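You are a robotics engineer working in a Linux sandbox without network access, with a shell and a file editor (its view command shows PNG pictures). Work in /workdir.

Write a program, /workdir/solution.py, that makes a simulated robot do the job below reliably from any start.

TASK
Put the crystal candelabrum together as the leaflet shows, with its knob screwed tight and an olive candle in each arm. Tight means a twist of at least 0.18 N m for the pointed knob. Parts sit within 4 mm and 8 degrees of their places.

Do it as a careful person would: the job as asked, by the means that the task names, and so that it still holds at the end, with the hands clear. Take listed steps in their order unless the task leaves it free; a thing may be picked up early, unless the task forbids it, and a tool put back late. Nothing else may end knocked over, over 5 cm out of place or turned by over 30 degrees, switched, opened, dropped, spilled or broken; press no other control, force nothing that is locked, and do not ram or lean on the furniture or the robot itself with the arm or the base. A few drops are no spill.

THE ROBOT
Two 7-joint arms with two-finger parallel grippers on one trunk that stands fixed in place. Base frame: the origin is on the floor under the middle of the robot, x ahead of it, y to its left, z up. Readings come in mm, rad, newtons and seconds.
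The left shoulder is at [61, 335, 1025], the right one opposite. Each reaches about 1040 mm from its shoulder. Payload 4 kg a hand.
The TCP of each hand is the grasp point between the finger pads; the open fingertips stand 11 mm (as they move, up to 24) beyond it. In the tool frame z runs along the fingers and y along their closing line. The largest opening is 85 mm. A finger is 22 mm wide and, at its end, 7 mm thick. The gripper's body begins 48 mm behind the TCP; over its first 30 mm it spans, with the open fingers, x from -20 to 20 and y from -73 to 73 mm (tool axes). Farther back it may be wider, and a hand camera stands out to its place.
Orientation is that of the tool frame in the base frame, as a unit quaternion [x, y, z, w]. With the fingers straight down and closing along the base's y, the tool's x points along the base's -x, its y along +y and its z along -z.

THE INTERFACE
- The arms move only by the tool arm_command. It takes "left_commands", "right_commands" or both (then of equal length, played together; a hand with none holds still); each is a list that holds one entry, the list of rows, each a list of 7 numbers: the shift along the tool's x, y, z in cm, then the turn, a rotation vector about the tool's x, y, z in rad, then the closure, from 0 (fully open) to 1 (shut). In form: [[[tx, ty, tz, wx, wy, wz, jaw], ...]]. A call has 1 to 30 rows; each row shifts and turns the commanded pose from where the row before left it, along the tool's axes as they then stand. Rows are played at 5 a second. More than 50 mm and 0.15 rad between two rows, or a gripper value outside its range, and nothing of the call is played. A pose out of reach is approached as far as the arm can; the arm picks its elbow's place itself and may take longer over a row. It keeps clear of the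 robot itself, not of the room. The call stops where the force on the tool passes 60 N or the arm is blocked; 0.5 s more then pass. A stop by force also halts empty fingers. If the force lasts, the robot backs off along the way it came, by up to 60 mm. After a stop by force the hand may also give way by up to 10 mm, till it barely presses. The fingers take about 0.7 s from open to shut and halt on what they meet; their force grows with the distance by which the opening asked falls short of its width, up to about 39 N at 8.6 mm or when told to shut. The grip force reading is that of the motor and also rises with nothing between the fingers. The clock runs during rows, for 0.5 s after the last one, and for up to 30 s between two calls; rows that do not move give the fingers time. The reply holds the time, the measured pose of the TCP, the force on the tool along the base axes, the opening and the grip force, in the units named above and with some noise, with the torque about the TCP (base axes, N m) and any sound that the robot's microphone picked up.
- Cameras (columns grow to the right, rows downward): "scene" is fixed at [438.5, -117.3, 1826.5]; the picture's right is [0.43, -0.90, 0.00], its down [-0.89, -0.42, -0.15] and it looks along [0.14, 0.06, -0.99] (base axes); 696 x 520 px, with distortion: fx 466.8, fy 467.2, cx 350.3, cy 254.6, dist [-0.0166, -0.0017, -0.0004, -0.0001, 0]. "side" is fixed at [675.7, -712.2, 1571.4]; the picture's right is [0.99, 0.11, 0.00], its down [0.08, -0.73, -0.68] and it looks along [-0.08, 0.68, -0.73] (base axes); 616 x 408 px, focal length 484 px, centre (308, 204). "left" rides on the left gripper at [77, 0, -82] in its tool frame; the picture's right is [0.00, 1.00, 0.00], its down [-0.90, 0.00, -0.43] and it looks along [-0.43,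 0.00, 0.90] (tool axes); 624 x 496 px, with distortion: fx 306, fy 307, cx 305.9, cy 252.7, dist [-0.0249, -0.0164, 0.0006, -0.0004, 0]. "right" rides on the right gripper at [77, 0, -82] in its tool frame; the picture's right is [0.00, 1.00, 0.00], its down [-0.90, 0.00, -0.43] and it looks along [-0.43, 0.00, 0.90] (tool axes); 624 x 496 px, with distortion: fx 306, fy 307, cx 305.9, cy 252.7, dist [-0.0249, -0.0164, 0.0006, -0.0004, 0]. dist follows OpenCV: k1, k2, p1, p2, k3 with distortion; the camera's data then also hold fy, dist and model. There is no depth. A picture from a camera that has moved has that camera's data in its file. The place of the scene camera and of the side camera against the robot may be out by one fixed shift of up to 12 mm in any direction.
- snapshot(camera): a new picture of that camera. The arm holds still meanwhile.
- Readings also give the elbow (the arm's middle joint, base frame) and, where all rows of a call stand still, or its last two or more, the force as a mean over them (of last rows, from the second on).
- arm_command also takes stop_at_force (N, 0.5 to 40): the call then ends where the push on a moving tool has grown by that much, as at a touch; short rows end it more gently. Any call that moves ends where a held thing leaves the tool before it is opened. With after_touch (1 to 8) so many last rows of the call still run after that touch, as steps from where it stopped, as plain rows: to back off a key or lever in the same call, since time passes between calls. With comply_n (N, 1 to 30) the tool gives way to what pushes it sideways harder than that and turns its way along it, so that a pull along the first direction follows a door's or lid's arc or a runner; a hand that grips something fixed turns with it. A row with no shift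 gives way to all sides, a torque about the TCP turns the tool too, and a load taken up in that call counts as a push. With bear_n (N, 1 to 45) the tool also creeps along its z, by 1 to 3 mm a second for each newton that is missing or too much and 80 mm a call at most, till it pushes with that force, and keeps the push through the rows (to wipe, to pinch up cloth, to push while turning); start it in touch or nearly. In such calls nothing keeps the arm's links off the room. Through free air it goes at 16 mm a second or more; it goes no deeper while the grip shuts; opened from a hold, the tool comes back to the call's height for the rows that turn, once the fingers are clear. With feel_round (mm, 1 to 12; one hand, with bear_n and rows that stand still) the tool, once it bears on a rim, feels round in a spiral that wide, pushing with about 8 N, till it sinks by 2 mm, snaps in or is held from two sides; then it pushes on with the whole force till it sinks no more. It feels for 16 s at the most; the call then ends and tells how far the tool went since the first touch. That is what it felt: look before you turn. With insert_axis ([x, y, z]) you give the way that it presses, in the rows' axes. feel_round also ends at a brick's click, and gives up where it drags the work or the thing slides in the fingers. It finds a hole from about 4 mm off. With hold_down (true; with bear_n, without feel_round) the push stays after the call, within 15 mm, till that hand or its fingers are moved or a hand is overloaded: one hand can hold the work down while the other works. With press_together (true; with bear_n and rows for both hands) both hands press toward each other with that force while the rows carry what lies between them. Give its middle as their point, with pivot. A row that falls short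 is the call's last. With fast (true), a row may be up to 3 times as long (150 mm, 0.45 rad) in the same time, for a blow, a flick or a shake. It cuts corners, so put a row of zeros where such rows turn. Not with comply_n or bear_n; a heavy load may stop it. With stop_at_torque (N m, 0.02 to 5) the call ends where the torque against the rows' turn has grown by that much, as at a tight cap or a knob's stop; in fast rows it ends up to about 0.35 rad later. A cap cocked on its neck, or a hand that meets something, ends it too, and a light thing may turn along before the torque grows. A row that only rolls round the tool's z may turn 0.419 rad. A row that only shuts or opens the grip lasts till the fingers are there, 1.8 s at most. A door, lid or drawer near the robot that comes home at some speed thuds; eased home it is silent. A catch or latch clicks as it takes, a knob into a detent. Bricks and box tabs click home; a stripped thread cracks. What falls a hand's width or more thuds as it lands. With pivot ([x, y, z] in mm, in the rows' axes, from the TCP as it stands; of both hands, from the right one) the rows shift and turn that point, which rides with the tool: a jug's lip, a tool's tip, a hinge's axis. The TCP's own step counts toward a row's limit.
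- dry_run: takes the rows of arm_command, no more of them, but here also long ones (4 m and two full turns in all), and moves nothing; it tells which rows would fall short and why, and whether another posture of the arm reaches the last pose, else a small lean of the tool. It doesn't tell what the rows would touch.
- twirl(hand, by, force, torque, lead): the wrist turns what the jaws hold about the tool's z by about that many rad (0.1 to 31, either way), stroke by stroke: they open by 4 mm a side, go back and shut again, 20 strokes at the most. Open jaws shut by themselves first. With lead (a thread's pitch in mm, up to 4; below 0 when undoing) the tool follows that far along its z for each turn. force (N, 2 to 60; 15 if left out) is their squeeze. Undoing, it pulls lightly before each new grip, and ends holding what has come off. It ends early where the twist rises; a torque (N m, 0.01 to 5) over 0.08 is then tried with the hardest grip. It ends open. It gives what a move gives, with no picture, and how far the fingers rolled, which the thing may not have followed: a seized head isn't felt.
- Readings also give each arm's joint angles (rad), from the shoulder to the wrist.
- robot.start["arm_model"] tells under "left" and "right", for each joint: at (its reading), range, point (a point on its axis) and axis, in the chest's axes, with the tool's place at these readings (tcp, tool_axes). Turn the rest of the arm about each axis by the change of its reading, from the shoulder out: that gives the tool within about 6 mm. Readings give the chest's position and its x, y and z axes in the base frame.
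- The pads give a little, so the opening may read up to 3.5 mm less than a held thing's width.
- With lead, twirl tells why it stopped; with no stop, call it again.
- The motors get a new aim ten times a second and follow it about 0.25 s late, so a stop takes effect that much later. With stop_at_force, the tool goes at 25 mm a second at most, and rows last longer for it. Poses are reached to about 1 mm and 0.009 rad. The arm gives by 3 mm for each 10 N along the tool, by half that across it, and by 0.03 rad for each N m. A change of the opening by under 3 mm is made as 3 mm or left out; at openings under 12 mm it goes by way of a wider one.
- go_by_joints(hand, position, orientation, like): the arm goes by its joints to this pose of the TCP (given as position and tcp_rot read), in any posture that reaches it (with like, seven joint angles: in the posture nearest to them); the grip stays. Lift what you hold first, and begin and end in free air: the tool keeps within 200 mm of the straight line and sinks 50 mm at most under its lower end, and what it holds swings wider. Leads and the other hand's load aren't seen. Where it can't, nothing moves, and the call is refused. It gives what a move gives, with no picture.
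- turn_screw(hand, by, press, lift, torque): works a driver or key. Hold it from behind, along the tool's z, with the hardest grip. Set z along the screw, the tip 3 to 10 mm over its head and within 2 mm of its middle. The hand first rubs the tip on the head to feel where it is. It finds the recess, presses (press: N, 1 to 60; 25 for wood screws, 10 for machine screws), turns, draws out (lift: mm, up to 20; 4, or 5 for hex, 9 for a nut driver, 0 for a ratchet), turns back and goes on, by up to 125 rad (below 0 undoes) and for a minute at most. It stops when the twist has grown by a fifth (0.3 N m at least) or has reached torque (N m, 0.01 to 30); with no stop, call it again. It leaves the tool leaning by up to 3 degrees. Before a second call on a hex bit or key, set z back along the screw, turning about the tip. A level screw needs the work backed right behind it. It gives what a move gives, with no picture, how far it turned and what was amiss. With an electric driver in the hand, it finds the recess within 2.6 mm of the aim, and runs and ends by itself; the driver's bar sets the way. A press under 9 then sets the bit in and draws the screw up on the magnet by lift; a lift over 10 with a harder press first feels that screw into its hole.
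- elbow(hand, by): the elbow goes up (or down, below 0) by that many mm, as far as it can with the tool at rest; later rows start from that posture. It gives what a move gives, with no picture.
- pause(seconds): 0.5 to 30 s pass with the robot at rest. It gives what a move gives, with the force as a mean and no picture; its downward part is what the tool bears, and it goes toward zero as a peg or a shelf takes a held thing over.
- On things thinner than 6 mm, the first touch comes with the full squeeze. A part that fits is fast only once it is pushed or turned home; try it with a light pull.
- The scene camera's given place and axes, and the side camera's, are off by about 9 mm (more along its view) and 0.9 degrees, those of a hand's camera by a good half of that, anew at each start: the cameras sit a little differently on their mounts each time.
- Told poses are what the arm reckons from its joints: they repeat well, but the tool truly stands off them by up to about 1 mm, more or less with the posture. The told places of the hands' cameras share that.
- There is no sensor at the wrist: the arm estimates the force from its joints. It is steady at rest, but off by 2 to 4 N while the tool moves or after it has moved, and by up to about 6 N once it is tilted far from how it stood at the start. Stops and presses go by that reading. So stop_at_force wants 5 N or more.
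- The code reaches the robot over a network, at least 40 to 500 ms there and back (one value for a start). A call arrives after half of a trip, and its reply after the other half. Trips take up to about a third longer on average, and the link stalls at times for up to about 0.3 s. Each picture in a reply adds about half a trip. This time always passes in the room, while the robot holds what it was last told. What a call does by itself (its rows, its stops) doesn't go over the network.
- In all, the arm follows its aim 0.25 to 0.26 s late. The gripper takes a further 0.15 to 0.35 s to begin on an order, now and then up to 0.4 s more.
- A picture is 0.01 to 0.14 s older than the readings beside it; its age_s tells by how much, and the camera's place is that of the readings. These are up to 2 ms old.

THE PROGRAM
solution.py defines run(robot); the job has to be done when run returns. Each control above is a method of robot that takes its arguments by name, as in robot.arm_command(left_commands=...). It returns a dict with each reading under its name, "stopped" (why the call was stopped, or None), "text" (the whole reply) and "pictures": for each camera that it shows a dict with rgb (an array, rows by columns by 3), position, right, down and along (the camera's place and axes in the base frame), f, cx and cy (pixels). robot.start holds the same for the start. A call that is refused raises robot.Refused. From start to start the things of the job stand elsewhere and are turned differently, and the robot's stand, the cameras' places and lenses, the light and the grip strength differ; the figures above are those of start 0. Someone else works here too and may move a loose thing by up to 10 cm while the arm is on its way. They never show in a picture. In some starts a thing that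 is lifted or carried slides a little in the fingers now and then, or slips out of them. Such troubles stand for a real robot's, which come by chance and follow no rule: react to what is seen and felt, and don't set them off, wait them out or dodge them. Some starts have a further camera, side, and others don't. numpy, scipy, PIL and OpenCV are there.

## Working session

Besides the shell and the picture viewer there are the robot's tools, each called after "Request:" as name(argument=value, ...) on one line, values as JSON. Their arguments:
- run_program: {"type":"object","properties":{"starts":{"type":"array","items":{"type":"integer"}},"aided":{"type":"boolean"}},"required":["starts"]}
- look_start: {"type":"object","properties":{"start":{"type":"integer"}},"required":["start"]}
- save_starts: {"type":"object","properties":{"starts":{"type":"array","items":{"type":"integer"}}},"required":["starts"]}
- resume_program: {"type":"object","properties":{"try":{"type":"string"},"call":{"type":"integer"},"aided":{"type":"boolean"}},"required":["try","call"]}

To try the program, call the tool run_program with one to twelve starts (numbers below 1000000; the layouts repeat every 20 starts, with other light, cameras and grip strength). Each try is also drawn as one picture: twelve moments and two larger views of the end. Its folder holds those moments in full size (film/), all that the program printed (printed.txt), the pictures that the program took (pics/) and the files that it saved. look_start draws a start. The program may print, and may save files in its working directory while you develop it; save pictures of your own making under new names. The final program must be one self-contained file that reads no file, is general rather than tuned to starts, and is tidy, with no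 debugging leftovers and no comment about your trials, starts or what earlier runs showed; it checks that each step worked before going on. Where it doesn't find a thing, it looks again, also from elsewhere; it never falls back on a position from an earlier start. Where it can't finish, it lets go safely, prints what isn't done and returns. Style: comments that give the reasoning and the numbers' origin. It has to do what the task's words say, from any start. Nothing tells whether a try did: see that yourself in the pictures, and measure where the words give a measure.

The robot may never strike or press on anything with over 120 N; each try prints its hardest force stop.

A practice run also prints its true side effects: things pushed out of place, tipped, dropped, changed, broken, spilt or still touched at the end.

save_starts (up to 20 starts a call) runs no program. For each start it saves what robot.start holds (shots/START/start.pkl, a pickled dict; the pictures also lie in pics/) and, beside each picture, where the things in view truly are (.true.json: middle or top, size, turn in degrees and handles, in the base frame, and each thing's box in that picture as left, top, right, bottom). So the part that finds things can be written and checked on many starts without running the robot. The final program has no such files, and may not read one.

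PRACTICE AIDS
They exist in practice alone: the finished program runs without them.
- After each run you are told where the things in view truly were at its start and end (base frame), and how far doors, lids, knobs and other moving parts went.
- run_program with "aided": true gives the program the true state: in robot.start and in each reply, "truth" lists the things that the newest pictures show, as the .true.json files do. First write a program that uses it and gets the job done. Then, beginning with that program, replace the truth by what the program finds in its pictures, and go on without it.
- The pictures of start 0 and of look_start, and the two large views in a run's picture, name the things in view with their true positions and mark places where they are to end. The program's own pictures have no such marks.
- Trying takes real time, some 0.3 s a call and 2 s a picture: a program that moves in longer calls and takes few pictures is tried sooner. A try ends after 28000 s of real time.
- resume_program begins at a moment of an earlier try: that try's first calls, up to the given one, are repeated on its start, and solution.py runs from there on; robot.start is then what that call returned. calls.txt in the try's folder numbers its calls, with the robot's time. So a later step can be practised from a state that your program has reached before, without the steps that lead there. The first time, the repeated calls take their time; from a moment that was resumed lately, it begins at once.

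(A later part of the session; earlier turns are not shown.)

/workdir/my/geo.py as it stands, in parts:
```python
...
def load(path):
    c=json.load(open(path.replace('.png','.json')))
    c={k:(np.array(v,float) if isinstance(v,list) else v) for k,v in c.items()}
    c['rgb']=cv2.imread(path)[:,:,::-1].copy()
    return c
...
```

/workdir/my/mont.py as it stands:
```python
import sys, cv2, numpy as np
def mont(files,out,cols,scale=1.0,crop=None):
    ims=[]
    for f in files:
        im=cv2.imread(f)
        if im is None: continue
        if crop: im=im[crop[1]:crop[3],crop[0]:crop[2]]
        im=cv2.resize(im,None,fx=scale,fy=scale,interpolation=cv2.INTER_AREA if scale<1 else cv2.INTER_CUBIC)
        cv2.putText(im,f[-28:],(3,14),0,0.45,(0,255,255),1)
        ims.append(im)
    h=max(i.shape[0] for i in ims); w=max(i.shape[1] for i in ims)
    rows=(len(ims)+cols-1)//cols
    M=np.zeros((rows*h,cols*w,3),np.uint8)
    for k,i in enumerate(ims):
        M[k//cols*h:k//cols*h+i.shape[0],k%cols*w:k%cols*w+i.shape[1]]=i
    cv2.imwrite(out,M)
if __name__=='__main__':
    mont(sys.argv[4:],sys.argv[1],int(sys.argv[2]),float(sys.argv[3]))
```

```bash
cd /workdir; cat runs/012_start22/calls.txt | cut -c1-220 | head -30; python3 - <<'EOF'
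import pickle
for i in range(20):
    s=pickle.load(open(f'shots/{i}/start.pkl','rb'))
    print(i,s['left_position'],s['left_tcp_rot'],s['left_joint angles'],'|',s['right_position'],s['right_joint angles'])
print(s.keys()); print(s['arm_model']['left'])
EOF
```

```text
1 3.5 s arm_command
2 3.7 s snapshot
3 4.1 s snapshot
4 6.3 s arm_command
5 6.6 s snapshot
6 7.0 s snapshot
7 8.1 s arm_command
8 8.3 s snapshot
9 8.7 s snapshot
10 10.3 s arm_command
11 10.5 s snapshot
12 10.9 s snapshot
13 12.5 s arm_command
14 12.9 s snapshot
15 13.3 s snapshot
16 16.0 s arm_command
17 16.2 s snapshot
18 16.6 s snapshot
0 [439.6, 134.1, 1041.9] [0.0, 1.0, 0.0, 0.0] [0.131, 0.335, -0.482, 1.508, 0.157, 1.337, 2.517] | [432.1, -156.3, 1067.7] [-0.113, 0.332, -0.764, 1.487, 0.23, 1.415, 2.482]
1 [490.2, 235.4, 1060.6] [-0.001, 1.0, 0.0, 0.0] [-0.15, 0.367, -0.536, 1.414, 0.187, 1.412, 2.754] | [485.3, -244.8, 1045.9] [-0.487, 0.52, -1.108, 1.464, 0.464, 1.442, 2.512]
2 [516.0, 170.1, 1000.4] [0.001, 1.0, 0.0, 0.0] [-0.089, 0.546, -0.705, 1.407, 0.356, 1.318, 2.51] | [478.1, -259.6, 1032.7] [-0.588, 0.571, -1.246, 1.531, 0.546, 1.431, 2.456]
3 [492.4, 229.5, 1063.6] [0.0, 1.0, 0.0, 0.0] [-0.03, 0.351, -0.372, 1.4, 0.127, 1.415, 2.8] | [485.2, -245.9, 1032.3] [-0.525, 0.579, -1.21, 1.497, 0.543, 1.438, 2.44]
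4 [503.2, 205.1, 1029.2] [0.0, 1.0, 0.0, 0.0] [-0.133, 0.452, -0.632, 1.422, 0.267, 1.353, 2.634] | [521.9, -274.1, 1002.6] [-0.447, 0.579, -0.951, 1.459, 0.475, 1.346, 2.608]
5 [507.6, 194.1, 992.2] [0.0, 1.0, 0.0, 0.0] [-0.272, 0.599, -0.956, 1.473, 0.494, 1.325, 2.421] | [434.7, -150.1, 1077.0] [-0.061, 0.326, -0.71, 1.45, 0.211, 1.442, 2.491]
6 [480.9, 253.2, 1047.5] [0.0, 1.0, 0.0, 0.0] [-0.33, 0.382, -0.74, 1.485, 0.26, 1.374, 2.717] | [309.9, -572.9, 1049.7] [-0.716, 0.106, 0.066, 1.735, -0.007, 1.3, -2.358]
7 [426.4, 171.1, 1093.4] [0.001, 1.0, 0.0, 0.001] [-0.002, 0.248, -0.538, 1.457, 0.127, 1.47, 2.608] | [425.7, -172.7, 1097.0] [-0.185, 0.293, -0.808, 1.443, 0.211, 1.496, 2.529]
8 [423.8, 177.8, 1080.7] [0.0, 1.0, 0.0, -0.001] [-0.012, 0.241, -0.524, 1.506, 0.12, 1.429, 2.623] | [425.9, -173.1, 1093.7] [-0.183, 0.293, -0.799, 1.452, 0.209, 1.485, 2.529]
9 [517.8, 164.9, 1006.8] [-0.001, 1.0, 0.0, -0.001] [-0.073, 0.552, -0.707, 1.377, 0.356, 1.344, 2.501] | [505.4, -200.4, 1039.6] [-0.253, 0.52, -0.888, 1.382, 0.401, 1.424, 2.513]
10 [419.0, 189.8, 1092.1] [0.0, 1.0, 0.001, -0.001] [-0.028, 0.211, -0.501, 1.501, 0.101, 1.457, 2.665] | [487.1, -241.9, 990.4] [-0.456, 0.562, -1.051, 1.583, 0.503, 1.293, 2.47]
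11 [423.3, 180.5, 1088.0] [-0.001, 1.0, 0.0, 0.0] [0.038, 0.223, -0.447, 1.492, 0.098, 1.447, 2.653] | [433.6, -152.3, 1088.8] [-0.063, 0.318, -0.709, 1.421, 0.206, 1.478, 2.501]
12 [489.5, 236.3, 1069.5] [0.0, 1.0, 0.0, 0.0] [-0.478, 0.555, -1.199, 1.384, 0.515, 1.539, 2.463] | [500.3, -212.7, 1015.6] [-0.33, 0.548, -0.969, 1.464, 0.456, 1.365, 2.478]
13 [501.1, 208.7, 1013.6] [0.001, 1.0, -0.001, -0.001] [-0.19, 0.475, -0.712, 1.468, 0.312, 1.314, 2.599] | [511.1, -185.6, 1031.5] [-0.194, 0.538, -0.848, 1.368, 0.4, 1.41, 2.494]
14 [519.6, 159.5, 990.5] [-0.001, 1.0, 0.0, -0.001] [-0.136, 0.62, -0.859, 1.396, 0.468, 1.337, 2.405] | [494.2, -226.9, 1024.5] [-0.436, 0.579, -1.127, 1.477, 0.527, 1.414, 2.435]
15 [420.9, 186.1, 1073.7] [0.0, 1.0, 0.0, 0.0] [-0.04, 0.229, -0.531, 1.543, 0.117, 1.401, 2.642] | [475.6, -262.7, 1069.0] [-0.623, 0.604, -1.388, 1.443, 0.593, 1.571, 2.417]
16 [422.6, 182.8, 1088.0] [0.0, 1.0, 0.0, -0.001] [0.066, 0.216, -0.401, 1.497, 0.084, 1.447, 2.67] | [430.0, -162.4, 1063.3] [-0.141, 0.323, -0.778, 1.513, 0.229, 1.398, 2.492]
17 [508.0, 191.9, 1049.7] [0.001, 1.0, 0.0, 0.0] [-0.209, 0.518, -0.859, 1.337, 0.387, 1.457, 2.519] | [508.6, -191.6, 1029.5] [-0.209, 0.531, -0.846, 1.386, 0.394, 1.4, 2.505]
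18 [429.1, 165.1, 1095.7] [0.0, 1.0, 0.0, 0.0] [0.003, 0.264, -0.553, 1.435, 0.138, 1.482, 2.587] | [307.2, -572.1, 1080.7] [-0.757, 0.086, 0.023, 1.656, -0.002, 1.398, -2.361]
19 [412.6, 203.4, 1092.2] [0.0, 1.0, 0.0, 0.0] [-0.082, 0.183, -0.517, 1.532, 0.091, 1.449, 2.704] | [492.4, -229.4, 1010.0] [-0.433, 0.576, -1.089, 1.515, 0.515, 1.363, 2.445]
dict_keys(['stopped', 'text', 'time', 'left_position', 'left_tcp_rot', 'left_force', 'left_wrist_torque', 'left_finger_gap', 'left_gripper_force', 'left_joint angles', 'left_elbow', 'right_position', 'right_tcp_rot', 'right_force', 'right_wrist_torque', 'right_finger_gap', 'right_gripper_force', 'right_joint angles', 'right_elbow', 'chest position', 'chest axes', 'pictures', 'arm_model'])
{'at': [-0.08151, 0.18343, -0.51662, 1.53257, 0.09076, 1.4488, 2.70299], 'range': [[-3.05433, 3.05433], [-2.19911, 2.19911], [-3.05433, 3.05433], [0.03491, 2.53073], [-3.05433, 3.05433], [-2.04204, 2.04204], [-3.05433, 3.05433]], 'point': [[60.0, 330.0, -128.4], [59.6, 335.4, 0.0], [97.3, 344.8, 206.9], [132.9, 342.2, 414.3], [317.6, 248.5, 389.6], [412.7, 203.7, 376.8], [412.7, 203.4, 209.4]], 'axis': [[0.0, 0.0, -1.0], [-0.0815, 0.9967, 0.0], [0.1818, 0.0149, 0.9832], [0.4132, 0.9062, -0.0901], [0.8986, -0.4218, -0.1209], [0.4249, 0.9053, -0.0001], [0.0007, -0.0005, -1.0]], 'slides': [False, False, False, False, False, False, False], 'tcp': [412.8, 203.4, 67.3], 'tool_axes': [[-1.0, 0.0002, -0.0007], [0.0002, 1.0, -0.0005], [0.0007, -0.0005, -1.0]]}
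```

View /workdir/runs/012_start22/film.png

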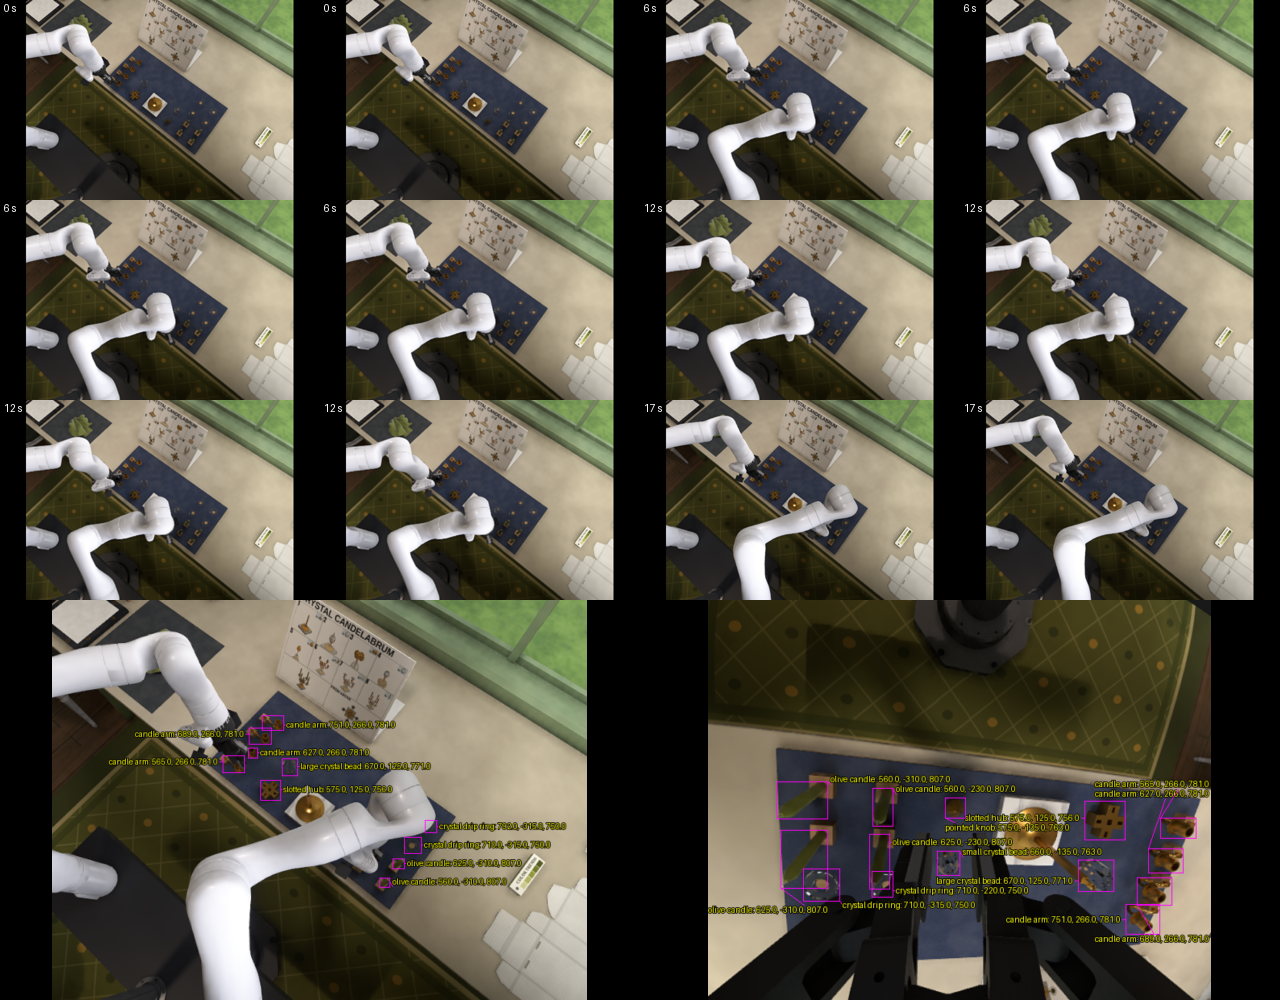

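```bash
cd /workdir
ls runs/012_start23/pics | tr '\n' ' '; python3 -c "
import sys,glob; sys.path.insert(0,'my')
from mont import mont
P='runs/012_start23/pics/'
f=sorted(glob.glob(P+'*left.png'))[1:]+sorted(glob.glob(P+'*right.png'))[1:]
mont(f,'my/a.png',3,1.0)
"; cat runs/012_start23/pics/0*_left.json | tail -c 600
```

```text
000_left.json 000_left.png 000_right.json 000_right.png 000_scene.json 000_scene.png 000_side.json 000_side.png 002_left.json 002_left.png 003_right.json 003_right.png 006_left.json 006_left.png 007_right.json 007_right.png 009_left.json 009_left.png 010_right.json 010_right.png 013_left.json 013_left.png 014_right.json 014_right.png 016_left.json 016_left.png 017_right.json 017_right.png 020_left.json 020_left.png 021_right.json 021_right.png  -0.0004, 0], "model": "radial", "age_s": 0.02}{"position": [620.1, 298.8, 1050.8], "right": [1.0, -0.0004, 0.0041], "down": [-0.0032, -0.7007, 0.7135], "along": [0.0025, -0.7135, -0.7007], "f": 306.0, "cx": 305.9, "cy": 252.7, "fy": 307.0, "dist": [-0.0249, -0.0164, 0.0006, -0.0004, 0], "model": "radial", "age_s": 0.034}{"position": [653.9, 202.5, 1041.8], "right": [0.7071, -0.7071, 0.0003], "down": [-0.639, -0.639, 0.4282], "along": [-0.3025, -0.303, -0.9037], "f": 306.0, "cx": 305.9, "cy": 252.7, "fy": 307.0, "dist": [-0.0249, -0.0164, 0.0006, -0.0004, 0], "model": "radial", "age_s": 0.022}
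```

View /workdir/my/a.png

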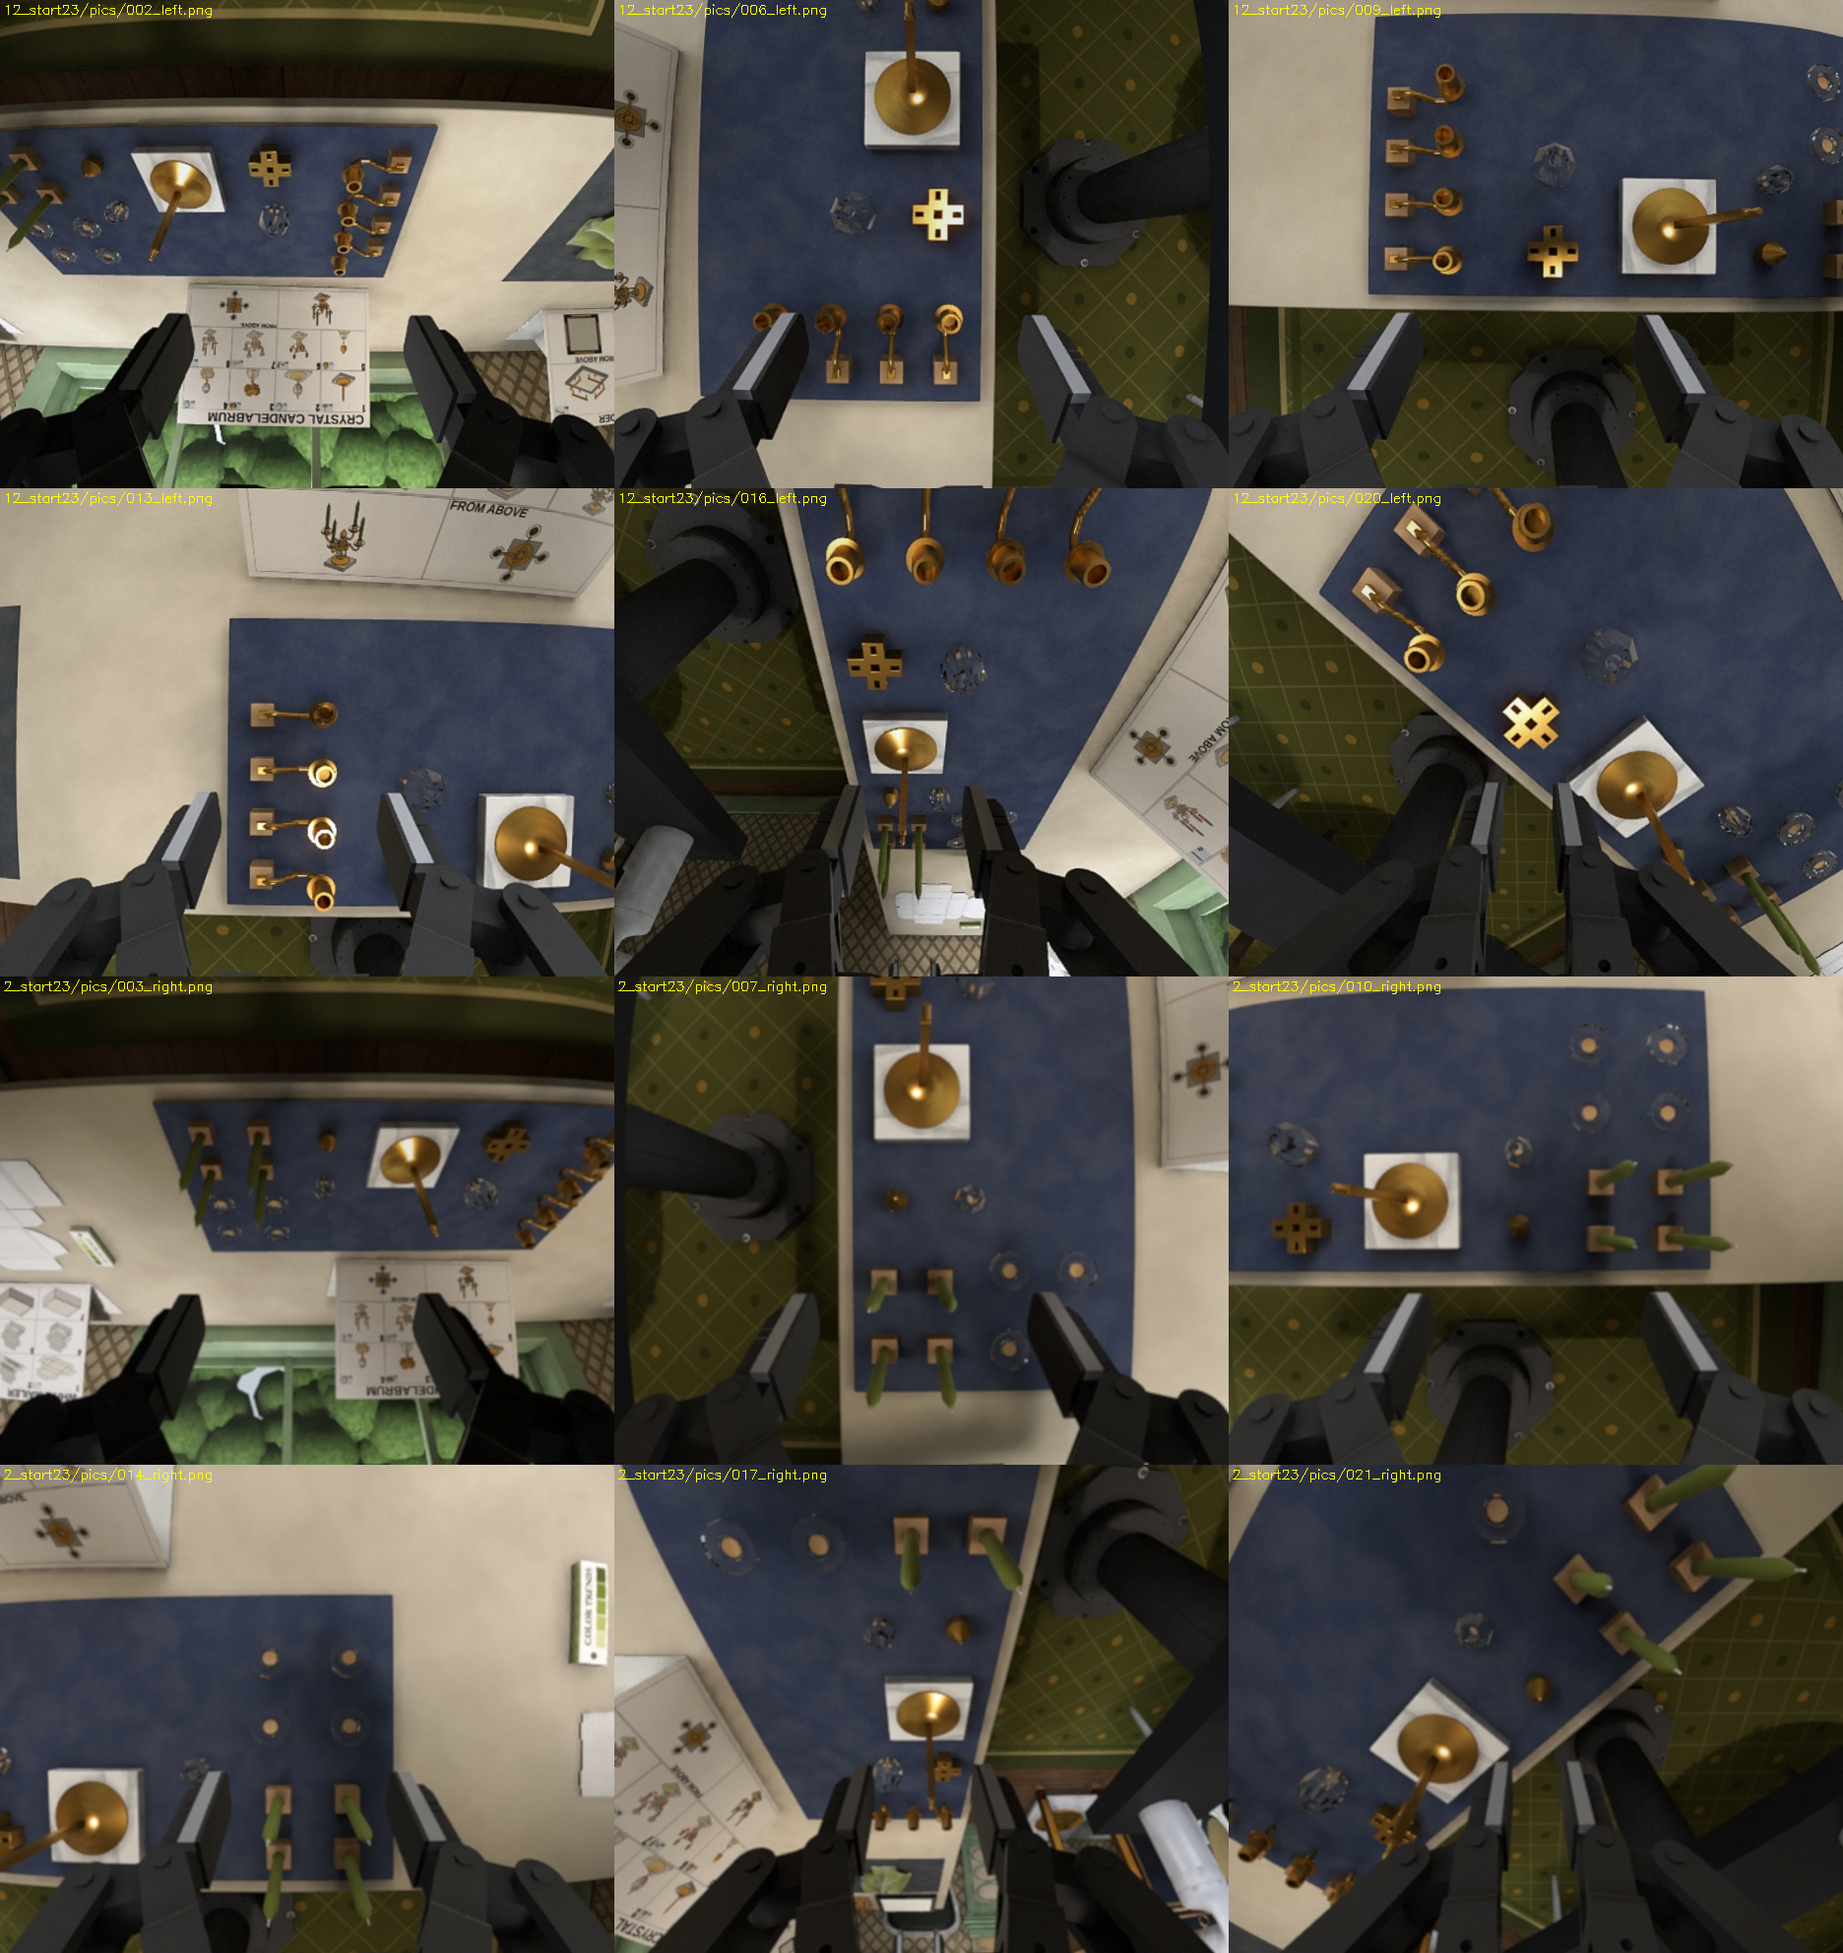

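```bash
cd /workdir && cat > solution.py <<'EOF'
import numpy as np
from scipy.spatial.transform import Rotation
np.set_printoptions(suppress=True,precision=1,linewidth=200)
DOWN = np.diag([-1.0, 1.0, -1.0]); A=lambda *a:np.array(a,float)
def attitude(yaw, tilt=0.0, lean=0.0):
    return Rotation.from_euler("ZYX", [yaw, tilt, lean], degrees=True).as_matrix() @ DOWN
class Hand:
    def __init__(self, robot, side):
        self.robot, self.side, self.jaw = robot, side, 0.0
        s=robot.start
        self.p = np.array(s[side + "_position"], float)
        R = Rotation.from_quat(s[side + "_tcp_rot"]).as_matrix()
        self.a = Rotation.from_matrix(R @ DOWN).as_euler("ZYX", degrees=True)
        e=self.p-s[side+'_elbow']; y=np.degrees(np.arctan2(e[1],e[0]))+(1 if side=='left' else -1)*(180-np.degrees(s[side+'_joint angles'][6]))
        self.a[0]+=360*round((y-self.a[0])/360); self.q=[]
    def to(self, p=None, a=None, step=45):
        p, a = np.array(self.p if p is None else p, float), np.array(self.a if a is None else a, float)
        n = int(max(np.linalg.norm(p - self.p) / step, np.linalg.norm(a - self.a) / 8)) + 1
        for i in range(n):
            R0, R1 = (attitude(*(self.a + (a - self.a) * k / n)) for k in (i, i + 1))
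            self.q.append([*map(float, R0.T @ (p - self.p) / n / 10), *map(float, Rotation.from_matrix(R0.T @ R1).as_rotvec()), self.jaw])
        self.p, self.a = p, a
    def gap(self,g): self.jaw=max(0.,1-g/85.3)
def play(robot,H,still=2,**kw):
    n=max(len(h.q) for h in H)+still
    for h in H: h.q+=[[0.]*6+[h.jaw]]*(n-len(h.q))
    for i in range(0,n,30):
        r=robot.arm_command(**{h.side+'_commands':[h.q[i:i+30]] for h in H},**kw)
        ex=[l for l in r['text'].split('\n') if not l.startswith(('left','right','time','chest'))]
        if ex: print('  ',r['time'],[e[:150] for e in ex])
    for h in H:
        h.q=[]; h.m=np.array(r[h.side+'_position']); h.g=r[h.side+'_finger_gap']
        if r['stopped'] or np.linalg.norm(h.m-h.p)>1.5: print('  short',h.side,h.m-h.p); h.p=h.m
    return r
def truth(robot,h,name,near,tag):
    rep=robot.snapshot(camera=h.side); T=[t for t in rep.get('truth',[]) if name in t['name']]
    if not T: print('  ',tag,name,'not seen',h.g); return None
    t=min(T,key=lambda t:np.linalg.norm(np.array(t['centre'])-near)); d=np.array(t['centre'])-near
    if np.linalg.norm(d)>2.3 or t['tilt']>3: print('  ',tag,name,'off',d,t['yaw'],t['tilt'],'gap',h.g)
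    return d
def run(robot):
    L, R = H = Hand(robot, "left"), Hand(robot, "right")
    for x, y, z, yaw, tilt in ((600,200,1000,90,25),(540,170,1000,180,25)):
        L.to((x, y, z), (yaw, tilt, 0)); R.to((x, -y, z), (-yaw, tilt, 0)); play(robot,H)
        robot.snapshot(camera="left"); robot.snapshot(camera="right")
    # name, centre, grip point offset, beyond, yaw, tilt, opening
    jobs=[(('large',A(670,125,771),0,10,157.5,30,66),('ring',A(710,-220,750),1.,22,-165,25,66)),
          (('arm',A(689,266,781),A(0,-26.3,14),24,180,20,42),('small',A(660,-135,763),0,12,-157.5,25,52)),
          (('arm',A(565,266,781),A(0,-26.3,14),24,180,20,42),('knob',A(575,-135,763),8.5,0,-165,0,46)),
          (('hub',A(575,125,756),2,12,180,25,76),('olive',A(625,-230,807.5),22,12,-150,15,36))]
    for pair in jobs:
        S=[]
        for h,(name,c,o,b,yaw,tilt,gap) in zip(H,pair):
            g=c+(o if np.ndim(o) else A(0,0,o))-b*attitude(yaw,tilt)[:,2]; S.append([h,name,c,g,gap])
            h.gap(gap); h.to([*g[:2],max(930,g[2]+80)],(yaw,tilt,0)); h.to(g+[0,0,55])
        play(robot,H)
        again=False
        for s in S:
            h,name,c,g,gap=s; d=truth(robot,h,name,c,'pre')
            if d is not None and np.linalg.norm(d)>3: s[2]=c+d; s[3]=g+d; h.to(h.p+[0,0,30]); h.to(h.p+d); h.to(s[3]+[0,0,55]); again=True
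        if again:
            play(robot,H)
            for h,name,c,g,gap in S: truth(robot,h,name,c,'pre2')
        for h,name,c,g,gap in S: h.to(g,step=25)
        play(robot,H)
        for h in H: h.gap(0)
        play(robot,H,1)
        for h,name,c,g,gap in S: h.to(g+[0,0,28],step=10); h.to(g+[0,0,90])
        play(robot,H); print(pair[0][0],L.g,pair[1][0],R.g)
        for h,name,c,g,gap in S: truth(robot,h,name,c+h.m-g,'lift')
        for h,name,c,g,gap in S: h.to([*g[:2],980]); h.to([g[0]+40,g[1]*1.3,980]); h.to([*g[:2],980]); 
        play(robot,H)
        D=[truth(robot,h,name,c+h.m-g,'carry') for h,name,c,g,gap in S]
        last=pair is jobs[-1]
        for (h,name,c,g,gap),d in zip(S,D):
            if last and h is R: continue
            if d is not None and h.g>3 and np.linalg.norm(d)>2.3: g=g-d
            h.to(g+[0,0,30]); h.to(g+[0,0,1.5],step=10)
        play(robot,H)
        for h,name,c,g,gap in S:
            if not(last and h is R): h.gap(gap)
        play(robot,H,1)
        for h,name,c,g,gap in S: h.to([*h.p[:2],max(h.p[2],930)])
    L.to([420,450,1050],(120,0,0)); play(robot,H)
    if R.g>5:
        h,name,c,g,gap=S[1]; t=A(627,236.5,817+62.5)+g-c
        R.to([t[0],0,1060]); R.to([*t[:2],1010],(-135,15,0)); t=A(627,236.5,817+62.5+22)-12*attitude(-135,15)[:,2]; R.to(t+[0,0,5]); play(robot,H); truth(robot,R,'olive',A(627,236.5,884.5),'over')
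        R.to(t+[1.5,0,-8],step=2); play(robot,[R],0,stop_at_force=6); truth(robot,R,'olive',A(628.5,236.5,879.5),'touch')
EOF
```

```text
(no output)
```

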